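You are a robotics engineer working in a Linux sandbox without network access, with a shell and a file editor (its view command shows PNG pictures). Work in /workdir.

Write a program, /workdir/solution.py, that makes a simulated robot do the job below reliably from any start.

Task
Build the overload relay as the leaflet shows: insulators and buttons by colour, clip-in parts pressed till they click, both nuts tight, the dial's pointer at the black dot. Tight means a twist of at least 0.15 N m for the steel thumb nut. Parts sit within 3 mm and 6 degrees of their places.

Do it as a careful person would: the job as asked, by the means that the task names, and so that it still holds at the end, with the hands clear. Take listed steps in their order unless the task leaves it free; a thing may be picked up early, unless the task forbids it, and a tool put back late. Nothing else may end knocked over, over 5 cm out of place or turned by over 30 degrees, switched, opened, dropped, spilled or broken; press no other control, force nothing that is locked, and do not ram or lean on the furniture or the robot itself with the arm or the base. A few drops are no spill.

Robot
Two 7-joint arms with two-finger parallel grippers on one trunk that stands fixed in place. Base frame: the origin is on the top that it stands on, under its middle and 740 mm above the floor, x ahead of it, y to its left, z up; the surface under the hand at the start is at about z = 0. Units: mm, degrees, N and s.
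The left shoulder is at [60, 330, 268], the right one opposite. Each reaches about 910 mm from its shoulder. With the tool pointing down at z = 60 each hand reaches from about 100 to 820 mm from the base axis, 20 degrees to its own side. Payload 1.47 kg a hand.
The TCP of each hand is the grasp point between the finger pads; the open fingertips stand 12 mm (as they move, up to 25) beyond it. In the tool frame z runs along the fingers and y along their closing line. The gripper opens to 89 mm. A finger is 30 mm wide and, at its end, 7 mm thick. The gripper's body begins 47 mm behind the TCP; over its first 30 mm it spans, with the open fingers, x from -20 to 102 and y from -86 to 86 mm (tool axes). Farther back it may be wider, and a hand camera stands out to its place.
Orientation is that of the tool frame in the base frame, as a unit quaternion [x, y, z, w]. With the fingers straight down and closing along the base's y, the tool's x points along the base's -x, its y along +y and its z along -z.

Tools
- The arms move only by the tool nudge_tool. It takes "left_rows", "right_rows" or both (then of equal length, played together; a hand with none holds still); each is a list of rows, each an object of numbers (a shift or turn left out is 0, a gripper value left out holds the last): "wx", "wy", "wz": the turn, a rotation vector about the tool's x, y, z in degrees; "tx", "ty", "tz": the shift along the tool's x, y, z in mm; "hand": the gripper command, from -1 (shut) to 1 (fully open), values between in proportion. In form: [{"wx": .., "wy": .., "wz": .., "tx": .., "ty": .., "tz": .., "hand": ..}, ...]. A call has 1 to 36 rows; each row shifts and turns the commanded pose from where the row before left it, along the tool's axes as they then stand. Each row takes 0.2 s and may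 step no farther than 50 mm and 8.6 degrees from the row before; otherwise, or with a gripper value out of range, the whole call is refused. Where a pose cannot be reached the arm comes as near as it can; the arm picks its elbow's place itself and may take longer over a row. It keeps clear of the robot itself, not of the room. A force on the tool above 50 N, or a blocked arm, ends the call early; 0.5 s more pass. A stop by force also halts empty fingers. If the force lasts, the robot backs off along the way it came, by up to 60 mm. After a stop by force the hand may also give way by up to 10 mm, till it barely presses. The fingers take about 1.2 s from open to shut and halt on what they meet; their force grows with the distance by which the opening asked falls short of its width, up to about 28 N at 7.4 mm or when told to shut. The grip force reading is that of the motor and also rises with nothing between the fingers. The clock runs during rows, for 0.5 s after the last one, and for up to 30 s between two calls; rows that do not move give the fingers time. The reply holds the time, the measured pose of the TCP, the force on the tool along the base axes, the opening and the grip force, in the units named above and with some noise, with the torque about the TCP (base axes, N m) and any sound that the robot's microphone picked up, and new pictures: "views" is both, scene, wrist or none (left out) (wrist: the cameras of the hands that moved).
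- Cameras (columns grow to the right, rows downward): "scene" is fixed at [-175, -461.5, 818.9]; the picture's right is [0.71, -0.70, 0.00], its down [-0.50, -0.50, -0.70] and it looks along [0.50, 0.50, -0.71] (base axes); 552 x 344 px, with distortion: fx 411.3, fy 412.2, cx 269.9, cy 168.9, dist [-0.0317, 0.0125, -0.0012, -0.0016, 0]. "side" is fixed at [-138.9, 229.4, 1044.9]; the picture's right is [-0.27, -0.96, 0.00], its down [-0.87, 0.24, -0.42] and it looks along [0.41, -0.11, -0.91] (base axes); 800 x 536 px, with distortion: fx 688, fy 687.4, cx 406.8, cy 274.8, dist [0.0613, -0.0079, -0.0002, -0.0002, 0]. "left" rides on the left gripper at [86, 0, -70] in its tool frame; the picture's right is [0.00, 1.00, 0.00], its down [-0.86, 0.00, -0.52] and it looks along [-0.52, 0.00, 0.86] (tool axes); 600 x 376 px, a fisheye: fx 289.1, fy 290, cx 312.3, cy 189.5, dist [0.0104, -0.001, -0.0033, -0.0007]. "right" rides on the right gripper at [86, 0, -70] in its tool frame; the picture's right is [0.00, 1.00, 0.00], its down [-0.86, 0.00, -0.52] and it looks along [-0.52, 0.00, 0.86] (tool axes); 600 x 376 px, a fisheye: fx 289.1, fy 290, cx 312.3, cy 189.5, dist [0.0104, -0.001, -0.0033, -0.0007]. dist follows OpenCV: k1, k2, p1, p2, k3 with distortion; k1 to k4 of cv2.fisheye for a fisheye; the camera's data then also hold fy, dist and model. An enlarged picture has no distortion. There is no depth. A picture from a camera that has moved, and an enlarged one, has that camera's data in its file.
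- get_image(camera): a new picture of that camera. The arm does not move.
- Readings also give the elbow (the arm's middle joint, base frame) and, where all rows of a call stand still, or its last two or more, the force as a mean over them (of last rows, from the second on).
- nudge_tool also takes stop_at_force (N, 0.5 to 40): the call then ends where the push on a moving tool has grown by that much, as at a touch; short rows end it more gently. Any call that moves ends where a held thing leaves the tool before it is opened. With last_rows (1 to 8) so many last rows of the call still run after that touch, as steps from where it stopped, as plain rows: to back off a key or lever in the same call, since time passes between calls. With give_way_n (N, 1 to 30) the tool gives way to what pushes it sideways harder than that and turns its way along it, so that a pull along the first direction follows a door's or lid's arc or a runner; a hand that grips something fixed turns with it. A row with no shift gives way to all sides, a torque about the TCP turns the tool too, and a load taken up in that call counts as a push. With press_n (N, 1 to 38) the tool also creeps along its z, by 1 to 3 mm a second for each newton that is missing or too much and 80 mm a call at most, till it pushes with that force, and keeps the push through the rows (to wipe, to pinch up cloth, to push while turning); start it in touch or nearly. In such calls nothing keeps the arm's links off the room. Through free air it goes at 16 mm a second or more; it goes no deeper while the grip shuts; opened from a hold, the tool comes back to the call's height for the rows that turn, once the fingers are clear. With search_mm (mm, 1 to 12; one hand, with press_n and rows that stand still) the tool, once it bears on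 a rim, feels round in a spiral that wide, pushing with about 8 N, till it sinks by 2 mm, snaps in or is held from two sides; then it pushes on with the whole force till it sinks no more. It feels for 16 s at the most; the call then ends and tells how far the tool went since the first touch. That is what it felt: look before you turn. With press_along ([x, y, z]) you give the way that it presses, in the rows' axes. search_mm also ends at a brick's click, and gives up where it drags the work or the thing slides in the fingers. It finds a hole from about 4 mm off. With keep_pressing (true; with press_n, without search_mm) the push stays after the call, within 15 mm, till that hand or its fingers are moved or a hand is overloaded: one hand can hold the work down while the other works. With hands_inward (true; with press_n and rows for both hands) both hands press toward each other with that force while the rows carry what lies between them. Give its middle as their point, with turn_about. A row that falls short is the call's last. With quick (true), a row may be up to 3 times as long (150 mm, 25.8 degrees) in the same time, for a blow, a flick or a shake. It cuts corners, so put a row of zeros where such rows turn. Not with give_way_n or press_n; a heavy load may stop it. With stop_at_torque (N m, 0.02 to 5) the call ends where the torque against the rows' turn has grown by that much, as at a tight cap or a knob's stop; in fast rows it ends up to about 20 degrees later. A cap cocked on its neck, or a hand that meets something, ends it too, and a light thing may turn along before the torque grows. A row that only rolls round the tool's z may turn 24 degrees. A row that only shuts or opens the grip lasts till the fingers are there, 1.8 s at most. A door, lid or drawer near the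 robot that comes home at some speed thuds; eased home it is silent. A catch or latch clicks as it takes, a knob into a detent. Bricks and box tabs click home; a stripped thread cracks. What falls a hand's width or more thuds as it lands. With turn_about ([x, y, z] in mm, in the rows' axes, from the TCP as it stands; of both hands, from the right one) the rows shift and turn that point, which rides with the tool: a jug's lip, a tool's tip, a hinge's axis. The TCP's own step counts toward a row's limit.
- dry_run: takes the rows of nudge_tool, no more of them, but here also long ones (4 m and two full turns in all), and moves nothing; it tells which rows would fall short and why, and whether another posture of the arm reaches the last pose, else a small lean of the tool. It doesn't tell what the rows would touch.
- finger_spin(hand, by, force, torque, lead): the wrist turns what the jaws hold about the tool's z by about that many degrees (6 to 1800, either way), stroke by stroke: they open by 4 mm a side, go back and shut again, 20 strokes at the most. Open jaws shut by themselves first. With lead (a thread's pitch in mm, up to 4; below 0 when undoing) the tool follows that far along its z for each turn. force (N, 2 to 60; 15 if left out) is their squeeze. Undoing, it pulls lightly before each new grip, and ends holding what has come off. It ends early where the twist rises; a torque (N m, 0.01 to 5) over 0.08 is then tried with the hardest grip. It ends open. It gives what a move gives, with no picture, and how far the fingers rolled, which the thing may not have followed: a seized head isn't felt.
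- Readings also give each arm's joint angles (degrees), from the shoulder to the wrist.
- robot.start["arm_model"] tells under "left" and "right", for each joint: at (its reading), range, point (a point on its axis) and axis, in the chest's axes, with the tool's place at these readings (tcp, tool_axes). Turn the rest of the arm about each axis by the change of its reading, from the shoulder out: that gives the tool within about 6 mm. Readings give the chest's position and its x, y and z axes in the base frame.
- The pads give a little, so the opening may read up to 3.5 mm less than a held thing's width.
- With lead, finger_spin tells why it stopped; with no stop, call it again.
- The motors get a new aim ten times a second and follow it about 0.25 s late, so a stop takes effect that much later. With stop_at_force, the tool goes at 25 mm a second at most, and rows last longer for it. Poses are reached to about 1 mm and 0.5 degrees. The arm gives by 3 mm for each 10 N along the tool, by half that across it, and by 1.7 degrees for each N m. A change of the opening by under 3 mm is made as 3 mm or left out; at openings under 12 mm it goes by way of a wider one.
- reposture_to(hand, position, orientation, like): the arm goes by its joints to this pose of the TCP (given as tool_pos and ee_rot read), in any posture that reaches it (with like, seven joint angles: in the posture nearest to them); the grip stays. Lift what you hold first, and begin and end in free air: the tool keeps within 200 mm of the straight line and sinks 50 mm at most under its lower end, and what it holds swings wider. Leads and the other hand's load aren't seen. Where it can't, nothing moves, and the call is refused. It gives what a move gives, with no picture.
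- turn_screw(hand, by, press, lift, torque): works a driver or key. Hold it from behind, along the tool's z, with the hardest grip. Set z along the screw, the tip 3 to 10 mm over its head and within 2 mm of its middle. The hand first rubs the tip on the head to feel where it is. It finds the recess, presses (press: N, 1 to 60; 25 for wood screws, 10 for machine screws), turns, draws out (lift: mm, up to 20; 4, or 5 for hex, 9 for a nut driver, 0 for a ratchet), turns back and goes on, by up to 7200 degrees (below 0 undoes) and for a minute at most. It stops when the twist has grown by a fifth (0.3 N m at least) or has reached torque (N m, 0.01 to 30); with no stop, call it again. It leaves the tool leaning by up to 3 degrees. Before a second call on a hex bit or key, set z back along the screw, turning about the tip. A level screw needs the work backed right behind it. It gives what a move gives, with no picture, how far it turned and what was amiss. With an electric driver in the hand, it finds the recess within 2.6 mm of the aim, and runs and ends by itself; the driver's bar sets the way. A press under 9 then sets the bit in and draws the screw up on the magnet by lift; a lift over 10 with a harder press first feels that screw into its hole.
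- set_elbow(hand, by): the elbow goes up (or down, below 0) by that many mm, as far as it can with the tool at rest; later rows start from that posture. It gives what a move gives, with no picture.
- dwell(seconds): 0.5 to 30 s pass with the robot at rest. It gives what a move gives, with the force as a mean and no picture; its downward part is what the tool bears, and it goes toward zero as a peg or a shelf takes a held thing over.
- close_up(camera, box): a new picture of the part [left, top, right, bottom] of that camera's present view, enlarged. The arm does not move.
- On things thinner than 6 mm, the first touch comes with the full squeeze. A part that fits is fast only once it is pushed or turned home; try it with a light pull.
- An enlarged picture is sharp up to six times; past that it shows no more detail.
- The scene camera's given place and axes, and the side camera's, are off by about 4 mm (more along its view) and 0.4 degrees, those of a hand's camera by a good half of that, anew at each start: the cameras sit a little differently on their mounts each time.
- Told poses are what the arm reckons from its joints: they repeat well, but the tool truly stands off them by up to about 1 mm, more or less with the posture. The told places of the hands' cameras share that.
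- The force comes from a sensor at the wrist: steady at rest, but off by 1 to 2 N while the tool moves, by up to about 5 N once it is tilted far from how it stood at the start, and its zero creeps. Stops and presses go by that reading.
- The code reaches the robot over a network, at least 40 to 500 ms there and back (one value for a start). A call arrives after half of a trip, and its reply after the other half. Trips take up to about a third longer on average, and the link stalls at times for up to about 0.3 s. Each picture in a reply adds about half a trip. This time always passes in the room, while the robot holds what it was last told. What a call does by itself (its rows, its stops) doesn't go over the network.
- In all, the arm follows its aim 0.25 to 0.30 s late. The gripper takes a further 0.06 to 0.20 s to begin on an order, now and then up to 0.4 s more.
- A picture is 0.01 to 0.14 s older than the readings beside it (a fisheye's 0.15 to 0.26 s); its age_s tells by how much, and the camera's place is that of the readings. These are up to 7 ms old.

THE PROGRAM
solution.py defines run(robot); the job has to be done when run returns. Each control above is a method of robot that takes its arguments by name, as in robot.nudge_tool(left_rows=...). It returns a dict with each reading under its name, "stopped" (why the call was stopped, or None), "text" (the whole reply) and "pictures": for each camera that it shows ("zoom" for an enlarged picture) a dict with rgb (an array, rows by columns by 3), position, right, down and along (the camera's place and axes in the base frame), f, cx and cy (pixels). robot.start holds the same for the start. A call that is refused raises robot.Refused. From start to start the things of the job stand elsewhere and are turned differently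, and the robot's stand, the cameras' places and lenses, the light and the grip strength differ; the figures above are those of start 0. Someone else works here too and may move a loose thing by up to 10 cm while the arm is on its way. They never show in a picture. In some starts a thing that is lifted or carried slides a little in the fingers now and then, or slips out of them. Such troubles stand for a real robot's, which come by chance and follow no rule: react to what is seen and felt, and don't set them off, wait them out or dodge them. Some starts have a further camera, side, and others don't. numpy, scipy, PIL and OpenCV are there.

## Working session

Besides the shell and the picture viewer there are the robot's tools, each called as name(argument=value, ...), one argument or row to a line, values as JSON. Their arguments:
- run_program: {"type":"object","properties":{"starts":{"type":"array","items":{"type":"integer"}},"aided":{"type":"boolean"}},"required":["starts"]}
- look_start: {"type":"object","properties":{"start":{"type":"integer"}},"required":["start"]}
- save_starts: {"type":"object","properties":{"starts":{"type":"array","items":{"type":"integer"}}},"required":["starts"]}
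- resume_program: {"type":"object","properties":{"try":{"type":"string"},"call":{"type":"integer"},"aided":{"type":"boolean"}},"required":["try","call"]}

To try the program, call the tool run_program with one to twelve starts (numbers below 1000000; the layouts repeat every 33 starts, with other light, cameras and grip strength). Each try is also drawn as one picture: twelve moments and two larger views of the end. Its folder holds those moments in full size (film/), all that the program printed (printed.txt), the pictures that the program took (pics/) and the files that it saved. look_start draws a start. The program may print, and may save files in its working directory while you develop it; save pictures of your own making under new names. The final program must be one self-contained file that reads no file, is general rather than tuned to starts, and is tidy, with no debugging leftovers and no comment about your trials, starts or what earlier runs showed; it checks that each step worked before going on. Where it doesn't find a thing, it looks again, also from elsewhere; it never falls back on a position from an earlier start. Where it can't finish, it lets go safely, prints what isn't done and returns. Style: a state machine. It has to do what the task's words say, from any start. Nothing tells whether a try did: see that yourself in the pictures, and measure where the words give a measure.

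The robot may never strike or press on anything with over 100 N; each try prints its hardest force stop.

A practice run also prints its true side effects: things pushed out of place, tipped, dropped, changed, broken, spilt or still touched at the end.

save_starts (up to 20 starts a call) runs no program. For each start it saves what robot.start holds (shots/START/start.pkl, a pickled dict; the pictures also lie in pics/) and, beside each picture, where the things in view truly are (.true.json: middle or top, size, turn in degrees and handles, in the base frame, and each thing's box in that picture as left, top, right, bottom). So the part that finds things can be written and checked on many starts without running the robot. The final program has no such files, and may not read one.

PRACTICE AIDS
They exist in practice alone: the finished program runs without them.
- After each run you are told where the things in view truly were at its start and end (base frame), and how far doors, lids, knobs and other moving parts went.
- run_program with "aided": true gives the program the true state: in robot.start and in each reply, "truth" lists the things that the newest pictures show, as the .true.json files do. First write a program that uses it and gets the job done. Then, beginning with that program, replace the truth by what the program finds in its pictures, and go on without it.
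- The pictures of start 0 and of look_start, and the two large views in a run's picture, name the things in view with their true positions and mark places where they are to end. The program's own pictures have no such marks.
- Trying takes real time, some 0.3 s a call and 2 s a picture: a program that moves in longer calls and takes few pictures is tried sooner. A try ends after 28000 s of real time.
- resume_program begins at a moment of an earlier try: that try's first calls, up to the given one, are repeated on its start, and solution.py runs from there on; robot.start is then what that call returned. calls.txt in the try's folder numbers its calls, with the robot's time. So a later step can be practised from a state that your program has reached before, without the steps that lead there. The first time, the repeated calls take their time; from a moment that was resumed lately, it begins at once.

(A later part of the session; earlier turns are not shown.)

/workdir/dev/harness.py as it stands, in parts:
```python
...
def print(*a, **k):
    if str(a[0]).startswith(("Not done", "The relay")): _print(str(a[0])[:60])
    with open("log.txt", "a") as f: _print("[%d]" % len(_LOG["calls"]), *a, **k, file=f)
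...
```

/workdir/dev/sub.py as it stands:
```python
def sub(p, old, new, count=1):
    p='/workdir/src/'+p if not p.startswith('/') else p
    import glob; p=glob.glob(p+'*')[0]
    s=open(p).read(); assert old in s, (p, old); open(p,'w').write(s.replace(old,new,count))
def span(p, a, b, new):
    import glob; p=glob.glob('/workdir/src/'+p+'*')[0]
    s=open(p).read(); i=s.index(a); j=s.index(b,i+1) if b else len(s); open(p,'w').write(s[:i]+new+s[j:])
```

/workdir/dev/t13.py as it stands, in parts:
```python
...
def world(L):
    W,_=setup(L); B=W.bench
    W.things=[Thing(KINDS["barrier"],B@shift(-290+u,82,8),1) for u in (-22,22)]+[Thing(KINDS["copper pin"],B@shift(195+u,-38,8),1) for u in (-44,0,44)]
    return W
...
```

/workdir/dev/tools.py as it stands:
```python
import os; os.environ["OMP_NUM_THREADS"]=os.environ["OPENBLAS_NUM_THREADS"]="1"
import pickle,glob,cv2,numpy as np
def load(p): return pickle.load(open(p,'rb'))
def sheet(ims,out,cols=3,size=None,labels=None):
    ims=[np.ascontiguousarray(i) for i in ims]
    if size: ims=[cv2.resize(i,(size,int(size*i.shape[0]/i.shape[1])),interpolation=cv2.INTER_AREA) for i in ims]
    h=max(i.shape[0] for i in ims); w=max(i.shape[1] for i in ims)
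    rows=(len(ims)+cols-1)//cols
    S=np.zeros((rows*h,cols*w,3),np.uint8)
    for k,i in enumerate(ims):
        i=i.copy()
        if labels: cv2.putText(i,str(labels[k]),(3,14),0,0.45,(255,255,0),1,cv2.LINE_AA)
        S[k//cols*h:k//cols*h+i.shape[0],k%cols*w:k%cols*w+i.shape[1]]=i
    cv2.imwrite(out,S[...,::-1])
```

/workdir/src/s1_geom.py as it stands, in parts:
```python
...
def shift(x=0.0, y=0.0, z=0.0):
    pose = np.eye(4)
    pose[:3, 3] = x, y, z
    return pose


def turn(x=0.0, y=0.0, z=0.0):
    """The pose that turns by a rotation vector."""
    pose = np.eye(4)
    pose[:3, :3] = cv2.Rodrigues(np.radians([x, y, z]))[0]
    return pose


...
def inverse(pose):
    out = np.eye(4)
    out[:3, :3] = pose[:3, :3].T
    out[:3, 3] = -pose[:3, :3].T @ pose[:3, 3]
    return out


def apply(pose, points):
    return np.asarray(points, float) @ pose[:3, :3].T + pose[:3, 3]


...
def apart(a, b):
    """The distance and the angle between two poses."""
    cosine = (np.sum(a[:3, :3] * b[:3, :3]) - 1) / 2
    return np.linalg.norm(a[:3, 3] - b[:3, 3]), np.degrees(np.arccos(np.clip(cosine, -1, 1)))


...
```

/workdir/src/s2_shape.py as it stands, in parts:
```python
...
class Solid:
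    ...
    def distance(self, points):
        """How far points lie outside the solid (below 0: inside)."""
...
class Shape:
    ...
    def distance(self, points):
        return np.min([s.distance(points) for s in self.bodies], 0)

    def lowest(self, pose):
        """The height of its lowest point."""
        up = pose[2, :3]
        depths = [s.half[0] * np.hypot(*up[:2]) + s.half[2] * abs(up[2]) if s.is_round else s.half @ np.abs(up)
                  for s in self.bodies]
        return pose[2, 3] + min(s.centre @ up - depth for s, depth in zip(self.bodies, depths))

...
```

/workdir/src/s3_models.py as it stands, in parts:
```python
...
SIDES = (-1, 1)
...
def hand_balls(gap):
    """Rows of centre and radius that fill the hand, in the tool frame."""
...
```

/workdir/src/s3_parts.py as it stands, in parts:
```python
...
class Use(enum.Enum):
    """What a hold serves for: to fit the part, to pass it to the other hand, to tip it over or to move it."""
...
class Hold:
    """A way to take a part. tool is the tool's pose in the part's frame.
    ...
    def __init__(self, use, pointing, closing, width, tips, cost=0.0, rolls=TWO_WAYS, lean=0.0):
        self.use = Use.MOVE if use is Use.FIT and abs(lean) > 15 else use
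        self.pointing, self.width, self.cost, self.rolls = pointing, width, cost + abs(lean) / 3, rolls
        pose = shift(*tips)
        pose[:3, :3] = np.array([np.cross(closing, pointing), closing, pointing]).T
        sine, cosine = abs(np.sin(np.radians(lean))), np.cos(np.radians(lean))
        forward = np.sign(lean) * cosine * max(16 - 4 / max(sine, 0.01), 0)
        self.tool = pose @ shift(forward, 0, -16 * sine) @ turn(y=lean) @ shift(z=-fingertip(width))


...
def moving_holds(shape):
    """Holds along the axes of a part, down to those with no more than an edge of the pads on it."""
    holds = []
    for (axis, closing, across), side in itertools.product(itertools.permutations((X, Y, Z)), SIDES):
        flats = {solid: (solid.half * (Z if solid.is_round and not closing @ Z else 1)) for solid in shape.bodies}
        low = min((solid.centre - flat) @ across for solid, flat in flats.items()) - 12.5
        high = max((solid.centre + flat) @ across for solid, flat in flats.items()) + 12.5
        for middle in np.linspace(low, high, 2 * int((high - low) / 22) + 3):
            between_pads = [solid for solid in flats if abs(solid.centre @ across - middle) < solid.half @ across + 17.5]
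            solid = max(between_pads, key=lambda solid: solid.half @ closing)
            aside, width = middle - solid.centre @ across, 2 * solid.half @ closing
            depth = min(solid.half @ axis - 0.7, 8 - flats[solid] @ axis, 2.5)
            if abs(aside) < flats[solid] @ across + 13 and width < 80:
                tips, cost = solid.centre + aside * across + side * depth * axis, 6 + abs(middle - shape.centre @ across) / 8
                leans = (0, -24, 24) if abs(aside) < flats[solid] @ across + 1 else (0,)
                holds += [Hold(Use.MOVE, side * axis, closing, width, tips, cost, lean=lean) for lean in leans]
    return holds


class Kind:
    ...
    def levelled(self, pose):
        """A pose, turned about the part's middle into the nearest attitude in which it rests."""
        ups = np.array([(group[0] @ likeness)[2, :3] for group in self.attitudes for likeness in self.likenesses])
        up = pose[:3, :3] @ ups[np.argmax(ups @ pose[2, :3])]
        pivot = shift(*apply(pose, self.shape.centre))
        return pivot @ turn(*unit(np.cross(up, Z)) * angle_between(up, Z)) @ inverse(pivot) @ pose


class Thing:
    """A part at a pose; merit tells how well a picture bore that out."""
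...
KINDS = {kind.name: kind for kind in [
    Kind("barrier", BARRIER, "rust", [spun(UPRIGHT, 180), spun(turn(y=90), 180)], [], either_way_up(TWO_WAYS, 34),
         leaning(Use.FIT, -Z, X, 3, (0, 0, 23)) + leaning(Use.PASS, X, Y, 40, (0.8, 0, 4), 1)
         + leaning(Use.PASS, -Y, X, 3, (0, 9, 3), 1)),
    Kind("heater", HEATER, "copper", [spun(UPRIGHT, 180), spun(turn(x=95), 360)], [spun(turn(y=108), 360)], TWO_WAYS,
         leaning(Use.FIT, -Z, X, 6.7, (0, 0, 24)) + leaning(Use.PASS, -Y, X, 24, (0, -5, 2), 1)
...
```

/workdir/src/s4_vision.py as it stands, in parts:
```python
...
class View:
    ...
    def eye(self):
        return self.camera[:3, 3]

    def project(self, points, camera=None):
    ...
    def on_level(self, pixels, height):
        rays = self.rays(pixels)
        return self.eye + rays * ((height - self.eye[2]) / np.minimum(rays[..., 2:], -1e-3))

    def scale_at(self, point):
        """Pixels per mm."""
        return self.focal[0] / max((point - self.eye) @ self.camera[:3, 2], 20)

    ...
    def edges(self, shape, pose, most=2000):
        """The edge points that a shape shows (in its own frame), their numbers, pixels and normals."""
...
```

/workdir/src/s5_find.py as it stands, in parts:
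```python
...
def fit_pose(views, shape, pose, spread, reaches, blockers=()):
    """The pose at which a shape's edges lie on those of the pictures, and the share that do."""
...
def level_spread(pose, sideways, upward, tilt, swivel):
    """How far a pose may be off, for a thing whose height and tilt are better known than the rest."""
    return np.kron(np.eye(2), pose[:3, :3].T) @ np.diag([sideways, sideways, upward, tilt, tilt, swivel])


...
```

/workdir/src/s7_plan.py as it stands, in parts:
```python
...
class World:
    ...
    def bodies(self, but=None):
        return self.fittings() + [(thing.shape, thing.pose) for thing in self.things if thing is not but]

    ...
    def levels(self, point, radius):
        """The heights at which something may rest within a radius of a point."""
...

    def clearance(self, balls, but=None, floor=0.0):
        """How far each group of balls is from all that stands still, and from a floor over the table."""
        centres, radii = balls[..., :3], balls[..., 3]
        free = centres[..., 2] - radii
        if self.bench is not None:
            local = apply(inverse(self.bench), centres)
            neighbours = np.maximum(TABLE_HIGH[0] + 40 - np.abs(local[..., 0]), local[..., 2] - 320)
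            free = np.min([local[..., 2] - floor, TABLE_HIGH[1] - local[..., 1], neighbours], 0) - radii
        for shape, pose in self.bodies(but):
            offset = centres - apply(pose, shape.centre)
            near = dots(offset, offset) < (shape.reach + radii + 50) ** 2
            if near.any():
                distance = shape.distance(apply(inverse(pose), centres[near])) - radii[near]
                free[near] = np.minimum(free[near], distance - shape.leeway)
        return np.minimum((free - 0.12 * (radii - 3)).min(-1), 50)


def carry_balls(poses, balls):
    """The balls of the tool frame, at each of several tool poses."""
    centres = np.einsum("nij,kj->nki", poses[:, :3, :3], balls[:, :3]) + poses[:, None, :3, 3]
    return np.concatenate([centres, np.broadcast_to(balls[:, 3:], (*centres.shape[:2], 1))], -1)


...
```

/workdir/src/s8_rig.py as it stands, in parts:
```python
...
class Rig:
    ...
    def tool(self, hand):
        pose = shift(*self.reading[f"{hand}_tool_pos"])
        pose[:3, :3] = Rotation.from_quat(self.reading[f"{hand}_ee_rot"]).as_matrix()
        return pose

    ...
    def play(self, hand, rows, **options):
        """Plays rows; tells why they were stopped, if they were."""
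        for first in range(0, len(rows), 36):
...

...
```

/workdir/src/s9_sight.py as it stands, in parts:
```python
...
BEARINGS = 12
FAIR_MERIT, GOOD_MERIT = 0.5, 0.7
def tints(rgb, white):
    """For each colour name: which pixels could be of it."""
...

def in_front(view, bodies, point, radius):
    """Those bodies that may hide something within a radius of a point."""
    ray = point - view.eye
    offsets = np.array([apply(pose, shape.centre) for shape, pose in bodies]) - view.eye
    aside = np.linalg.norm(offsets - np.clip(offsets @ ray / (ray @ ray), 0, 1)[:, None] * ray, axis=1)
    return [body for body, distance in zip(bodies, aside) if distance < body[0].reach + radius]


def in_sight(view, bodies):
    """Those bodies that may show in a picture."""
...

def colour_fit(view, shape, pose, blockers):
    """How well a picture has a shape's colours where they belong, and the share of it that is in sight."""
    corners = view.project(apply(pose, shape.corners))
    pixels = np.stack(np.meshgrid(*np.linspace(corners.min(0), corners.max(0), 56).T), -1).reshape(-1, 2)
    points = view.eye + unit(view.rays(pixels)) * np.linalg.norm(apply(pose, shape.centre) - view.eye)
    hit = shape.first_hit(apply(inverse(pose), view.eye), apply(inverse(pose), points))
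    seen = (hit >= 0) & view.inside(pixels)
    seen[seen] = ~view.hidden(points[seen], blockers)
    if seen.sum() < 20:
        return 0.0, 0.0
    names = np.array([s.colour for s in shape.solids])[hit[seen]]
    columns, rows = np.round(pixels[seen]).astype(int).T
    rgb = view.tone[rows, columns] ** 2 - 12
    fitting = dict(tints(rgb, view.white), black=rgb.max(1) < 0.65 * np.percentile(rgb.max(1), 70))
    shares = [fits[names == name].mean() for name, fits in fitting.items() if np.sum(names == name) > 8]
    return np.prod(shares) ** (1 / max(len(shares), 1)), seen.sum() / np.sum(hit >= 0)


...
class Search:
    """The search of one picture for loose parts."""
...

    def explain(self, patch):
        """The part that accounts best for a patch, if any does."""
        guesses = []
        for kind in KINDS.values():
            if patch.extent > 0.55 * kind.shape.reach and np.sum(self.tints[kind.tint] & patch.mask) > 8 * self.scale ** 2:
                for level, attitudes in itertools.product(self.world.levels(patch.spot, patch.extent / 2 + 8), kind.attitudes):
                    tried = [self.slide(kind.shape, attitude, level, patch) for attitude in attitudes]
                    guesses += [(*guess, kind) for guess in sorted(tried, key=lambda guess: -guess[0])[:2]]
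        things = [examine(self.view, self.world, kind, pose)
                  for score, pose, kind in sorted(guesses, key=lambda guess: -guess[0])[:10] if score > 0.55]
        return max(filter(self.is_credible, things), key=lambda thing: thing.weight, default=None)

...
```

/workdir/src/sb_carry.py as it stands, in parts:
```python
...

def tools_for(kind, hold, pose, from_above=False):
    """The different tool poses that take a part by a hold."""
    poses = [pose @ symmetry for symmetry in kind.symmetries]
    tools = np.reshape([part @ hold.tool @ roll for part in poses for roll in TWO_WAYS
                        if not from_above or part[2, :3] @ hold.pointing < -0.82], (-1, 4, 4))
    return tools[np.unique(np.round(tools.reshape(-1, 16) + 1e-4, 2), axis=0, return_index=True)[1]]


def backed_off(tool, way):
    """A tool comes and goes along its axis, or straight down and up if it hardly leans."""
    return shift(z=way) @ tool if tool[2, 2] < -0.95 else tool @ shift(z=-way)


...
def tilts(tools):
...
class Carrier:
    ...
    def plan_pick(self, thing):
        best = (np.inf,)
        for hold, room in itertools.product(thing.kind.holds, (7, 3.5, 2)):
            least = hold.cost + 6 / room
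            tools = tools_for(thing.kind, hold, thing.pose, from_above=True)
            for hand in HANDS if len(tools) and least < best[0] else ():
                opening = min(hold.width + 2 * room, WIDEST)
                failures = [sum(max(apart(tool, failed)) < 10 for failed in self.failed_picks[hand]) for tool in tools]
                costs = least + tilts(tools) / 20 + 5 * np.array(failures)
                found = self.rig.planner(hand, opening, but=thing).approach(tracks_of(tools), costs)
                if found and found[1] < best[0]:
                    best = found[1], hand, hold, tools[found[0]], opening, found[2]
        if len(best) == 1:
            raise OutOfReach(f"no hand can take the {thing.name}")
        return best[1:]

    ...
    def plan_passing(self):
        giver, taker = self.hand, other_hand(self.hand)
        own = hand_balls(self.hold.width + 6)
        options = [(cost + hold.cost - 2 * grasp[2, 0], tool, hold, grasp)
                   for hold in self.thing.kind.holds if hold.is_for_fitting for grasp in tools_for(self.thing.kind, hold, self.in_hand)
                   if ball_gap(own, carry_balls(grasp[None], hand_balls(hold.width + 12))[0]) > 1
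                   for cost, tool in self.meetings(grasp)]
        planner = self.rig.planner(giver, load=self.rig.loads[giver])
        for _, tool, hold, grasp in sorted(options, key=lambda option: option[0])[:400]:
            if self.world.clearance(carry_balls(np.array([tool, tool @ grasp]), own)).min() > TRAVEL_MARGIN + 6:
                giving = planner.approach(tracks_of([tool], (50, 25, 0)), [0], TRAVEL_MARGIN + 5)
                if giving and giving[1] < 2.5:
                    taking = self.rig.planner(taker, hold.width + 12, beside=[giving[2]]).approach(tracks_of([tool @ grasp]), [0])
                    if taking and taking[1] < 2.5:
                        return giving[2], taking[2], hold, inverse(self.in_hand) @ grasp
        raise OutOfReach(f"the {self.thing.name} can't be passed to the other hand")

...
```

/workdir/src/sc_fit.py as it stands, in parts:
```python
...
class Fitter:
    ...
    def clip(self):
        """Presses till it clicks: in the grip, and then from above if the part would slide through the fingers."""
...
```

```bash
cd /workdir && cat dev/sub.py && cat dev/harness.py && cat dev/vt.py | head -60 && cat dev/drops.py dev/drop.py dev/e7.py dev/fake.py
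```

```text
def sub(p, old, new, count=1):
    p='/workdir/src/'+p if not p.startswith('/') else p
    import glob; p=glob.glob(p+'*')[0]
    s=open(p).read(); assert old in s, (p, old); open(p,'w').write(s.replace(old,new,count))
def span(p, a, b, new):
    import glob; p=glob.glob('/workdir/src/'+p+'*')[0]
    s=open(p).read(); i=s.index(a); j=s.index(b,i+1) if b else len(s); open(p,'w').write(s[:i]+new+s[j:])


# ---- development harness
import pickle as _pickle, time as _time, traceback as _tb, sys as _sys
np.set_printoptions(suppress=True, linewidth=170)
_LOG = {"calls": [], "views": []}
class _Recorder:
    def __init__(self, robot):
        self._robot = robot; self.start = robot.start; self.Refused = robot.Refused
    def __getattr__(self, name):
        def method(**k):
            t = _time.time()
            self._n = self.__dict__.get("_n", 0) + 1
            if self._n > 2400: raise SystemError("call cap")
            try: r = getattr(self._robot, name)(**k)
            except self.Refused as e:
                print("REFUSED", name, e, np.round(k.get("like", 0))); _LOG.setdefault("refused", []).append((len(_LOG["calls"]), name, k)); raise
            _LOG["calls"].append((name, k, {a: b for a, b in r.items() if a != "pictures"}, _time.time() - t))
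            if "zoom" in r.get("pictures", {}):
                _LOG["pic"] = {a: b for a, b in r["pictures"]["zoom"].items() if a != "rgb"}
            return r
        return method
_snap = Rig.snap
def _logged_snap(self, hand, *a, **k):
    v = _snap(self, hand, *a, **k)
    _LOG["views"].append(dict(call=len(_LOG["calls"]), pic=_LOG["pic"], hand=hand, tool=v.tool, gap=self.gap(hand), mount=self.mounts[hand].copy(),
                              balls=v.arm_balls, white=v.white, by=_sys._getframe(1).f_code.co_name, bench=self.world.bench,
                              things=[(t.name, t.pose) for t in self.world.things]))
    v.meta = _LOG["views"][-1]; v.meta["hands"] = [(self.gap(h), self.tool(h)) for h in HANDS]
    _LOG["leaflet"] = [p for _, p in self.world.leaflet]; _LOG["bench"] = self.world.bench; _LOG["mounts"] = self.mounts
    return v
Rig.snap = _logged_snap
_fit_pose = fit_pose
def fit_pose(views, shape, pose, *a, **k):
    r = _fit_pose(views, shape, pose, *a, **k)
    name = next((k.name for k in KINDS.values() if k.shape is shape), "fixture")
    for v in views:
        v.meta.setdefault("fits", []).append((name, r[0], pose, r[1])); v.meta["camera"] = v.camera
    return r
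def checkpoint(rig, tag):
    W = rig.world
    _LOG.setdefault("points", {})[len(_LOG["calls"])] = _pickle.dumps(dict(tag=tag, start=_LOG["start"], mounts=rig.mounts, whites=rig.whites, rests=rig.rests, bench=W.bench,
        leaflet=[p for _, p in W.leaflet], things=[(t.name, t.pose, t.merit, t.is_fitted) for t in W.things]))
    print("CHECKPOINT", tag)
def restore(rig, scout):
    S = _STATE; W = rig.world
    rig.mounts, rig.whites, rig.rests = S["mounts"], S["whites"], S["rests"]; scout.set_bench(S["bench"]); W.leaflet = [(LEAFLET, p) for p in S["leaflet"]]
    for n, p, m, f in S["things"]:
        W.things.append(Thing(KINDS[n], p, m)); W.things[-1].is_fitted = f
    rig.pause()
    return S["tag"]
_STATE = None
_print = print
def print(*a, **k):
    if str(a[0]).startswith(("Not done", "The relay")): _print(str(a[0])[:60])
    with open("log.txt", "a") as f: _print("[%d]" % len(_LOG["calls"]), *a, **k, file=f)
def say(*a):
    print(*a); _print("[%d]" % len(_LOG["calls"]), *a)
_run = run
def run(robot):
    t = _time.time(); c = _time.process_time()
    rec = _Recorder(robot)
    if _STATE:
        _LOG["start"] = _STATE["start"]; _LOG["calls"] += [("old", {}, {}, 0)] * _STATE["call"]
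        rec.start = dict(_LOG["start"], pictures={h: dict(p, rgb=np.zeros((376, 600, 3), np.uint8)) for h, p in _LOG["start"]["pictures"].items()})
    else:
        _LOG["start"] = dict(robot.start, truth=None, text=None, pictures={h: dict(robot.start["pictures"][h], rgb=None) for h in HANDS})
    try:
        _run(rec)
    except Exception:
        print(_tb.format_exc()); _print(_tb.format_exc()[-300:])
    finally:
        _pickle.dump(_LOG, open("log.pkl", "wb"))
        print("real %.0f s, cpu %.0f s, calls %d, pictures %d" % (_time.time() - t, _time.process_time() - c, len(_LOG["calls"]), len(_LOG["views"])))
from tools import *
import glob
for f in sorted(glob.glob('/workdir/src/s*.py')): exec(compile(open(f).read(),f,'exec'))
def toolpose(st,h):
    T=shift(*st[h+'_tool_pos']); T[:3,:3]=Rotation.from_quat(st[h+'_ee_rot']).as_matrix(); return T
def lview(path,h,mount=None):
    p=load(path); return View(p,toolpose(p['state'],h),p['state'][h+'_finger_gap'],mount)
def draw(v,items,gamma=0.7,k=1,blockers=()):
    im=(255*(v.rgb/255.)**gamma).astype(np.uint8)
    im=cv2.resize(im,None,fx=k,fy=k,interpolation=cv2.INTER_CUBIC)
    for sh,pose in items:
        _,_,px,n=v.visible_edges(sh,pose,blockers)
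        for p in (px+0.5)*k-0.5: cv2.circle(im,(int(p[0]*16),int(p[1]*16)),14,(0,255,0),-1,cv2.LINE_AA,4)
    return im
def dims(shape,ms,poses):
    """per-solid corrections from matches"""
    for k,s in enumerate(shape.solids):
        A=[];B=[];W=[]
        for m,pose in zip(ms,poses):
            sel=shape.owner[m.numbers]==k
            if not sel.any(): continue
            P=m.points[sel]; r=m.misfit(pose)[sel]
            g=np.stack([(dots(m.view.project(apply(pose,P+0.01*e))-m.found[sel],m.normals[sel])-r)/0.01 for e in np.eye(3)],1)
            u=(P-s.centre)/np.maximum(s.half,1e-9)
            if s.is_mark: u[:,2]=1
            sx,sy=g[:,0]*u[:,0]/2,g[:,1]*u[:,1]/2
            if s.is_round: sx,sy=sx+sy,0*sy
            A.append(np.stack([g[:,0],g[:,1],sx,sy,g[:,2]*(1-u[:,2])/2,g[:,2]*(1+u[:,2])/2],1));B.append(r);W.append(m.trust[sel])
        if not A: continue
        A=np.concatenate(A);B=np.concatenate(B);W=np.concatenate(W); x=np.zeros(6)
        for c in [4,3,2,1.5,1,1,.7,.7,.7]:
            w=W/(1+((B+A@x)/c)**2)**2
            x=-np.linalg.solve((A.T*w)@A+np.eye(6)*0.3,(A.T*w)@B)
        sz=2*s.half[:2]+x[2:4]
        print(k,'cyl' if s.is_round else 'box',s.colour,'size',sz[:1 if s.is_round else 2].round(2),'z',(s.centre[2]+np.array([-1,1])*s.half[2]+x[4:]).round(2),'at',(s.centre[:2]+x[:2]).round(2),'n',len(B),'good %.2f'%np.mean((np.abs(B+A@x)<0.8)*W))
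np.set_printoptions(suppress=True,linewidth=160)
import os,json
def rundir(r):
    return r if os.path.isdir(str(r)) else glob.glob('/workdir/runs/%03d_*'%int(r))[0]
def rlog(r):
    d=rundir(r); L=load(d+'/log.pkl'); L['dir']=d; L['s']=int(d.split('start')[-1].split('_')[0]); fs=sorted(glob.glob(d+'/pics/*_zoom.png'),key=lambda f:int(os.path.basename(f).split('_')[0]))
    for m,f in zip(L['views'],fs[-len(L['views']):]): m['file']=f
    return L
def rview(m):
    p=dict(m['pic']); p['rgb']=cv2.imread(m['file'])[...,::-1].copy()
    v=View(p,m['tool'],m['mount']); v.camera=m.get('camera',v.camera); v.hands=in_sight(v,[(hand_shape(g),t) for g,t in m.get('hands',[(m['gap'],m['tool'])])]); v.arm_balls=m['balls']; v.white=m.get('white'); return v
def fitdims(vs,shape,pose,reaches=(5,3,2,1.2),sp=None,reach=1.5,out='/tmp/a.png',cols=4,size=480):
    pose,a=fit_pose(vs,shape,pose,level_spread(pose,5,3,.3,5) if sp is None else sp,reaches); print('agree',a)
    ps=[]
    for v in vs:
        S=np.zeros((6,2)); S[:3]=pose[:3,:3].T@v.camera[:3,:2]*0.5
        ps.append(fit_pose([v],shape,pose,S,(1,.7))[0])
    dims(shape,[Match(v,shape,p,(),reach) for v,p in zip(vs,ps)],ps)
    if out: sheet([draw(v,[(shape,p)]) for v,p in zip(vs,ps)],out,cols,size)
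    return pose
from vt import *
import glob,sys
def drops(run='030'):
    out=[]
    for d in sorted(glob.glob('/workdir/runs/%s_*'%run)):
        L=rlog(d); lines=[(int(l[1:l.index(']')]),l[l.index(']')+2:].strip()) for l in open(d+'/log.txt') if l.startswith('[')]
        for i,(c,l) in enumerate(lines):
            if l.startswith('DROP'):
                name=l[5:l.index('[')].strip(); nxt=next((j for j in range(i+1,len(lines)) if lines[j][1].startswith(('CHECKPOINT','real'))))
                found=[x for _,x in lines[i:nxt] if x.startswith('found '+name)]; forgot=[x for _,x in lines[i:nxt] if x.startswith('forget '+name)]
                out.append(dict(L=L,call=c,name=name,line=l,found=found,ok=len(found)>len(forgot),views=[m for m in L['views'] if c<m['call']<=lines[nxt][0]]))
    return out
if __name__=='__main__':
    D=drops(); import collections
    print(collections.Counter((d['name'],d['ok']) for d in D))
    print([len(d['views']) for d in D])
    ims=[];lab=[]
    for d in D:
        if not d['ok'] and d['views']:
            ims.append(draw(rview(d['views'][0]),[])); lab.append('%d %d %s'%(d['L']['s'],d['call'],d['name']))
    print(len(ims))
    for k in range(0,len(ims),20): sheet(ims[k:k+20],'/tmp/d%d.png'%(k//20),5,380,lab[k:k+20])


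def dev_drop(B, rng, tilt=18):
    rig, c = B.rig, B.carrier; h = c.hand
    pl = rig.present_planner(h); arm = rig.arms[h]; here = rig.tool(h)
    low = c.thing.shape.lowest(c.held) - B.world.bench[2, 3]
    for k in range(30):
        s = 1 - k / 29
        way = unit([*rng.normal(size=2), 0]) * rng.uniform(0, 60) * s
        first = shift(z=max(rng.uniform(75, 135) - low, 0) * (k < 29)) @ here @ turn(*(rng.normal(size=3) * tilt * s * (1, 1, 0)))
        last = shift(*way) @ first
        q, ok = arm.solve(np.array([first, last]), [rig.posture(h)] * 2)
        if ok.all() and pl.clearance(q).min() > 10: break
    rig.glide(h, first)
    row = row_of(inverse(first) @ shift(*way / 3) @ first)
    print("DROP", c.thing.name, c.held[:3, 3].round(), round(apart(here, first)[1]), way.round())
    rig.play(h, [dict(row, **grip_row(min(c.hold.width + 10, 88)))] + [row] * 2)
    rig.grip(h, 0)


def run(robot):
    B = Builder(robot); B.look_round()
    rng = np.random.default_rng(int(abs(B.world.bench[0, 3]) * 10))
    plan = [(t.name, t.centre) for t in B.world.loose()]
    for name, centre in plan:
        ts = [t for t in B.world.loose(KINDS[name]) if np.linalg.norm(t.centre - centre) < 5]
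        if not ts: continue
        checkpoint(B.rig, 0)
        try:
            B.carrier.pick(ts[0])
            dev_drop(B, rng)
        except Trouble as e:
            print("TROUBLE", e)
        try:
            B.rig.pause(1.5)
            place = centre
            if B.carrier.hand:
                place = B.carrier.held[:3, 3]; B.carrier.let_go(5)
            for h in HANDS: B.rig.withdraw(h)
            B.scout.look_again(place, lambda: True)
        except Trouble as e:
            print("TROUBLE", e)
from vt import *
import pickle
class FakeRobot:
    class Refused(Exception): pass
def fake_rig(L, point=None, call=None):
    r=FakeRobot(); r.start=dict(L["start"], pictures={h: dict(p, rgb=np.zeros((376, 600, 3), np.uint8)) for h, p in L["start"]["pictures"].items()})
    rig=Rig(r); scout=Scout(rig); W=rig.world
    S=pickle.loads(L['points'][point or max(L['points'])])
    rig.mounts, rig.whites, rig.rests = S["mounts"], S["whites"], S["rests"]; scout.set_bench(S["bench"]); W.leaflet = [(LEAFLET, p) for p in S["leaflet"]]
    for n, p, m, f in S["things"]:
        W.things.append(Thing(KINDS[n], p, m)); W.things[-1].is_fitted = f
    rig.reading=L['calls'][(call or len(L['calls']))-1][2]
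    return rig,scout
def fake_held(run,call,name,width):
    L=rlog('/workdir/runs/'+run); c=call
    while L['calls'][c-1][0]=='close_up': c-=1
    rig,scout=fake_rig(L,max(p for p in L['points'] if p<=call),c); W=rig.world
    m=[m for m in L['views'] if m['call']==call][0]; h=m['hand']; pose=max(m['fits'],key=lambda f:f[3])[1]
    W.things=[t for t in W.things if t.is_fitted]+[Thing(KINDS[n],p) for n,p in m['things'] if not any(t.is_fitted and np.allclose(t.pose,p) for t in W.things)]
    car=Carrier(rig); k=KINDS[name]
    car.hand,car.thing,car.hold=h,Thing(k,pose),[x for x in k.holds if x.width==width][0]; rig.loads[h]=(k.shape,inverse(m['tool'])@pose); car.grasp=inverse(rig.loads[h][1])
    return L,rig,car
```

```bash
cd /workdir && cp -r src /tmp/src_mid && PYTHONPATH=dev python - <<'EOF'
from sub import *
span('s3_p','            between_pads = [','    return holds','''            inside = [solid for solid in flats if abs(solid.centre @ across - middle) < solid.half @ across + 17.5]
            ends = [max(inside, key=lambda solid: (end * solid.centre + solid.half) @ closing) for end in SIDES]
            faces = [(solid.centre + end * solid.half) @ closing for solid, end in zip(ends, SIDES)]
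            solid = min(ends, key=lambda solid: solid.half @ across)
            overhang = abs(middle - solid.centre @ across) - flats[solid] @ across
            depth = min(solid.half @ axis - 0.7, 8 - flats[solid] @ axis, 2.5)
            if overhang < 13 and np.ptp(faces) < 80:
                tips = (solid.centre @ axis + side * depth) * axis + middle * across + np.mean(faces) * closing
                cost = 6 + abs(middle - shape.centre @ across) / 8
                holds += [Hold(Use.MOVE, side * axis, closing, np.ptp(faces), tips, cost, lean=lean)
                          for lean in ((0, -24, 24) if overhang < 1 else (0,))]
''')
sub('s3_p','self.pointing, self.width, self.cost, self.rolls = pointing, width, cost + abs(lean) / 3, rolls','self.width, self.cost, self.rolls = width, cost + abs(lean) / 3, rolls')
span('sb','def tools_for','def backed_off','''def tools_for(kind, hold, pose):
    """The different tool poses that take a part by a hold."""
    tools = np.array([pose @ likeness @ hold.tool @ roll for roll in hold.rolls
                      for likeness in (kind.symmetries if hold.use is Use.FIT else kind.likenesses)])
    return tools[np.unique(np.round(tools.reshape(-1, 16) + 1e-4, 2), axis=0, return_index=True)[1]]


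''')
sub('sb','''            tools = tools_for(thing.kind, hold, thing.pose, from_above=True)
''','''            tools = tools_for(thing.kind, hold, thing.pose)
            tools = tools[tilts(tools) < 50]
''')
sub('sb','if hold.is_for_fitting for','if hold.use is Use.FIT for')
EOF
cd dev && python - <<'EOF'
from vt import *
for k in KINDS.values():
    bad=[]
    for h in k.holds:
        b=carry_balls(h.tool[None],hand_balls(h.width+4))[0]
        g=(k.shape.distance(b[:,:3])-b[:,3]).min()
        if g<1.0: bad.append((h.use.name,round(h.width,1),h.tool[:3,2].round(1).tolist(),h.tool[:3,1].round(1).tolist(),round(g,1)))
    print(k.name,len(k.holds),len(bad),sorted(set((round(h.width,1)) for h in k.holds)))
    for b in bad[:6]: print('    ',b)
EOF
```

```text
barrier 153 0 [3, np.float64(34.0), 40]
heater 129 0 [6.7, np.float64(10.0), 20.1, 24, np.float64(44.0)]
trip bar 178 0 [8, 20]
contact block 142 6 [np.float64(5.4), 24, np.float64(24.4), np.float64(36.0), np.float64(55.4), np.float64(59.0), 72, np.float64(76.1)]
     ('PASS', 72, [0.0, -1.0, 0.2], [1.0, 0.0, 0.0], np.float64(0.5))
     ('PASS', 72, [0.0, 1.0, 0.2], [-1.0, 0.0, 0.0], np.float64(0.5))
     ('MOVE', np.float64(59.0), [-1.0, 0.0, 0.0], [0.0, 0.0, 1.0], np.float64(0.2))
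     ('MOVE', np.float64(59.0), [-1.0, 0.0, 0.0], [0.0, 0.0, 1.0], np.float64(0.1))
     ('MOVE', np.float64(59.0), [-1.0, 0.0, 0.0], [0.0, 0.0, 1.0], np.float64(0.1))
     ('MOVE', np.float64(24.4), [-0.9, 0.0, 0.4], [0.0, 1.0, 0.0], np.float64(0.9))
copper pin 106 0 [8, 13, np.float64(53.7)]
red insulator 122 0 [np.float64(12.6), 12.8, np.float64(24.0)]
yellow insulator 122 0 [np.float64(12.6), 12.8, np.float64(24.0)]
blue insulator 122 0 [np.float64(12.6), 12.8, np.float64(24.0)]
cover 113 0 [26, np.float64(29.0), np.float64(39.0), np.float64(78.0)]
thumb nut 89 0 [np.float64(12.0), 21.3]
red button 81 0 [np.float64(13.0), np.float64(14.8), 14.9]
blue button 81 0 [np.float64(13.0), np.float64(14.8), 14.9]
dial 105 0 [np.float64(12.0), 22.9, np.float64(23.1)]
```

```bash
cd /workdir && PYTHONPATH=dev python - <<'EOF'
from sub import *
sub('s9','''    fitting = dict(tints(rgb, view.white), black=rgb.max(1) < 0.65 * np.percentile(rgb.max(1), 70))
''','''    dark = rgb.max(1) < 0.65 * np.percentile(rgb.max(1), 70)
    fitting = dict(tints(rgb, view.white), black=dark, hole=0.2 + 0.8 * dark)
''')
span('s9','    def explain(self, patch):',None,'''    def kinds_like(self, patch):
        return [kind for kind in KINDS.values()
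                if patch.extent > 0.55 * kind.shape.reach and np.sum(self.tints[kind.tint] & patch.mask) > 8 * self.scale ** 2]

    def explain(self, patch, lost):
        """The part that accounts best for a patch, if any does; lost: the kinds of which one may have fallen."""
        guesses = []
        for kind, level in itertools.product(self.kinds_like(patch), self.world.levels(patch.spot, patch.extent / 2 + 8)):
            for attitudes in kind.attitudes if kind in lost else kind.laid:
                tried = [self.slide(kind.shape, attitude, level, patch) for attitude in attitudes]
                guesses += [(*guess, kind) for guess in best_of(tried, 2)]
        things = [examine(self.view, self.world, kind, pose) for score, pose, kind in best_of(guesses, 10) if score > 0.55]
        return max(filter(self.is_credible, things), key=lambda thing: thing.weight, default=None)

    def is_credible(self, thing):
        return thing.merit > FAIR_MERIT and abs(self.world.hovering(thing.shape, thing.pose)) < 3 and self.world.is_vacant(thing.centre)

    def meets(self, pixels, normals, moves, stride):
        """How well an outline meets the edges after each of several moves across the picture."""
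        moved = np.round(pixels).astype(np.int32)[:, None] + np.round(moves).astype(np.int32)
        columns, rows = np.clip(moved, 0, self.view.size - 1).T
        bearings = np.round(np.arctan2(normals[:, 1], normals[:, 0]) * BEARINGS / np.pi).astype(int) % BEARINGS
        return np.maximum(1 - self.nearness[bearings, rows, columns] / (2.2 * stride), 0).mean(1)

    def slide(self, shape, attitude, level, patch):
        """How well a shape's outline meets the edges of a patch at best, and where."""
        view, stride = self.view, self.scale * stride_for(shape)
        pose = shift(z=level - shape.lowest(attitude)) @ attitude
        centre = apply(pose, shape.centre)
        pose = shift(*(view.on_level(patch.middle, centre[2]) - centre)) @ pose
        _, _, pixels, normals = view.edges(shape, pose, most=150)
        room = np.abs(patch.half - np.ptp(pixels, axis=0) / 2) + (0.3 * min(shape.reach, 40) + 2) * self.scale
        moves = np.stack(np.meshgrid(*[np.arange(-r, r + 1, stride) for r in room]), -1).reshape(-1, 2)
        moves += patch.middle - (pixels.min(0) + pixels.max(0)) / 2
        scores = self.meets(pixels, normals, moves, stride)
        move = view.on_level(patch.middle + moves[scores.argmax()], centre[2]) - view.on_level(patch.middle, centre[2])
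        return (scores.max() - 0.2) * shape.reach ** 0.25, shift(*move) @ pose


def examine(view, world, kind, pose, but=None):
    """A part at rest near a pose, fitted to a picture, with a merit that tells how well it fits."""
    shape = kind.shape
    blockers = in_front(view, world.bodies(but), apply(pose, shape.centre), shape.reach + 5)
    fitted, share = fit_pose([view], shape, pose, level_spread(pose, 3, 0.4, 0.7, 8), (2.5, 1.5, 0.9, 0.6), blockers)
    colour, in_view = colour_fit(view, shape, fitted, blockers)
    examine.debug = share, colour, in_view  #D
    return Thing(kind, fitted, share * min(colour / 0.65, 1) * min(in_view / 0.7, 1))


def recognise(view, world, thing):
    """A known part as a new picture shows it: at its place or, failing that, close by."""
    sightings = []
    for offset in itertools.product((0, -4, 4), repeat=2):
        sightings.append(examine(view, world, thing.kind, shift(*offset) @ thing.pose, thing))
        if sightings[0].merit > 0.8:
            break
    return max(sightings, key=lambda seen: seen.merit - apart(seen.pose, thing.pose)[0] / 100)


class Study:
    """The search of pictures from several sides for a part that may lie any way up, or lean on something."""

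    def __init__(self, views, world, kind, place):
        self.views, self.world, self.kind, self.shape, self.place = views, world, kind, kind.shape, place
        self.searches = [Search(view, world) for view in views]
        self.blockers = [body for body in world.bodies() if any(in_sight(view, [body]) for view in views)]
        stride, room = stride_for(kind.shape), 0.6 * kind.shape.reach + 10
        self.offsets = np.mgrid[-room:room:stride, -room:room:stride, -16:22:stride].reshape(3, -1).T
        self.strides = [stride * view.scale_at(place) for view in views]
        self.moves = [np.unique(np.round((view.project(place + self.offsets) - view.project(place)) / stride) * stride,
                                axis=0, return_inverse=True) for view, stride in zip(views, self.strides)]

    def rate(self, attitude):
        """How well the part's outlines meet the edges in an attitude at best, and where."""
        pose = shift(*self.place - apply(attitude, self.shape.centre)) @ attitude
        scores = sum(search.meets(*search.view.edges(self.shape, pose, most=150)[2:], moves, stride)[which.ravel()]
                     for search, (moves, which), stride in zip(self.searches, self.moves, self.strides))
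        scores *= self.shape.lowest(pose) + self.offsets[:, 2] > self.world.bench[2, 3] - 3
        return scores.max(), shift(*self.offsets[scores.argmax()]) @ pose

    def climb(self, guess):
        for angle in (24, 16, 12, 8, 6):
            guess, = best_of([guess] + [self.rate(turn(*side * angle * axis) @ guess[1]) for axis in (X, Y, Z) for side in SIDES], 1)
        return guess[1]

    def fit(self, pose):
        """The part fitted to all the pictures, whose cameras are each given a little play."""
        shape, views = self.shape, [copy.copy(view) for view in self.views]
        for reaches in ((2.5, 1.8), (1.3, 0.9), (0.7, 0.5)):
            pose, share = fit_pose(views, shape, pose, np.diag([2, 2, 2, 6, 6, 6]), reaches, self.blockers)
            for view in views:
                alone, _ = fit_pose([view], shape, pose, 0.7 * np.eye(6)[:, :3], reaches, self.blockers)
                view.camera = pose @ inverse(alone) @ view.camera
        colours, in_view = np.array([colour_fit(view, shape, pose, self.blockers) for view in views]).T
        return Thing(self.kind, pose, share * min(np.average(colours, weights=in_view + 1e-3) / 0.65, 1) * min(in_view.max() / 0.7, 1))

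    def result(self):
        guesses = [guess for group in self.kind.attitudes for guess in best_of(map(self.rate, group), 2)]
        thing = max((self.fit(self.climb(guess)) for guess in guesses), key=lambda thing: thing.merit)
        level = self.kind.levelled(thing.pose)
        hovering = self.world.hovering(self.shape, level)
        print("  studied", thing.name, thing.centre.round(1), thing.pose[2, :3].round(2), round(thing.merit, 2), round(apart(level, thing.pose)[1], 1), round(hovering, 1))  #D
        if apart(level, thing.pose)[1] < 5 and abs(hovering) < 2.5:
            thing.pose = shift(z=-hovering) @ level
        return thing


''')
sub('s9','''def in_front(''','''def best_of(guesses, count):
    return sorted(guesses, key=lambda guess: -guess[0])[:count]


def stride_for(shape):
    return 0.7 + shape.reach / 40


def in_front(''')
sub('s7','''    def clearance(self, balls, but=None''','''    def hovering(self, shape, pose):
        """How far a thing's lowest point lies over the level on which it would rest."""
        return min(shape.lowest(pose) - self.levels(apply(pose, shape.centre), 3), key=abs)

    def is_vacant(self, point):
        return all(shape.distance(apply(inverse(pose), point)) > 0.5 for shape, pose in self.bodies())

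    def clearance(self, balls, but=None''')
EOF
```

```text
(no output)
```

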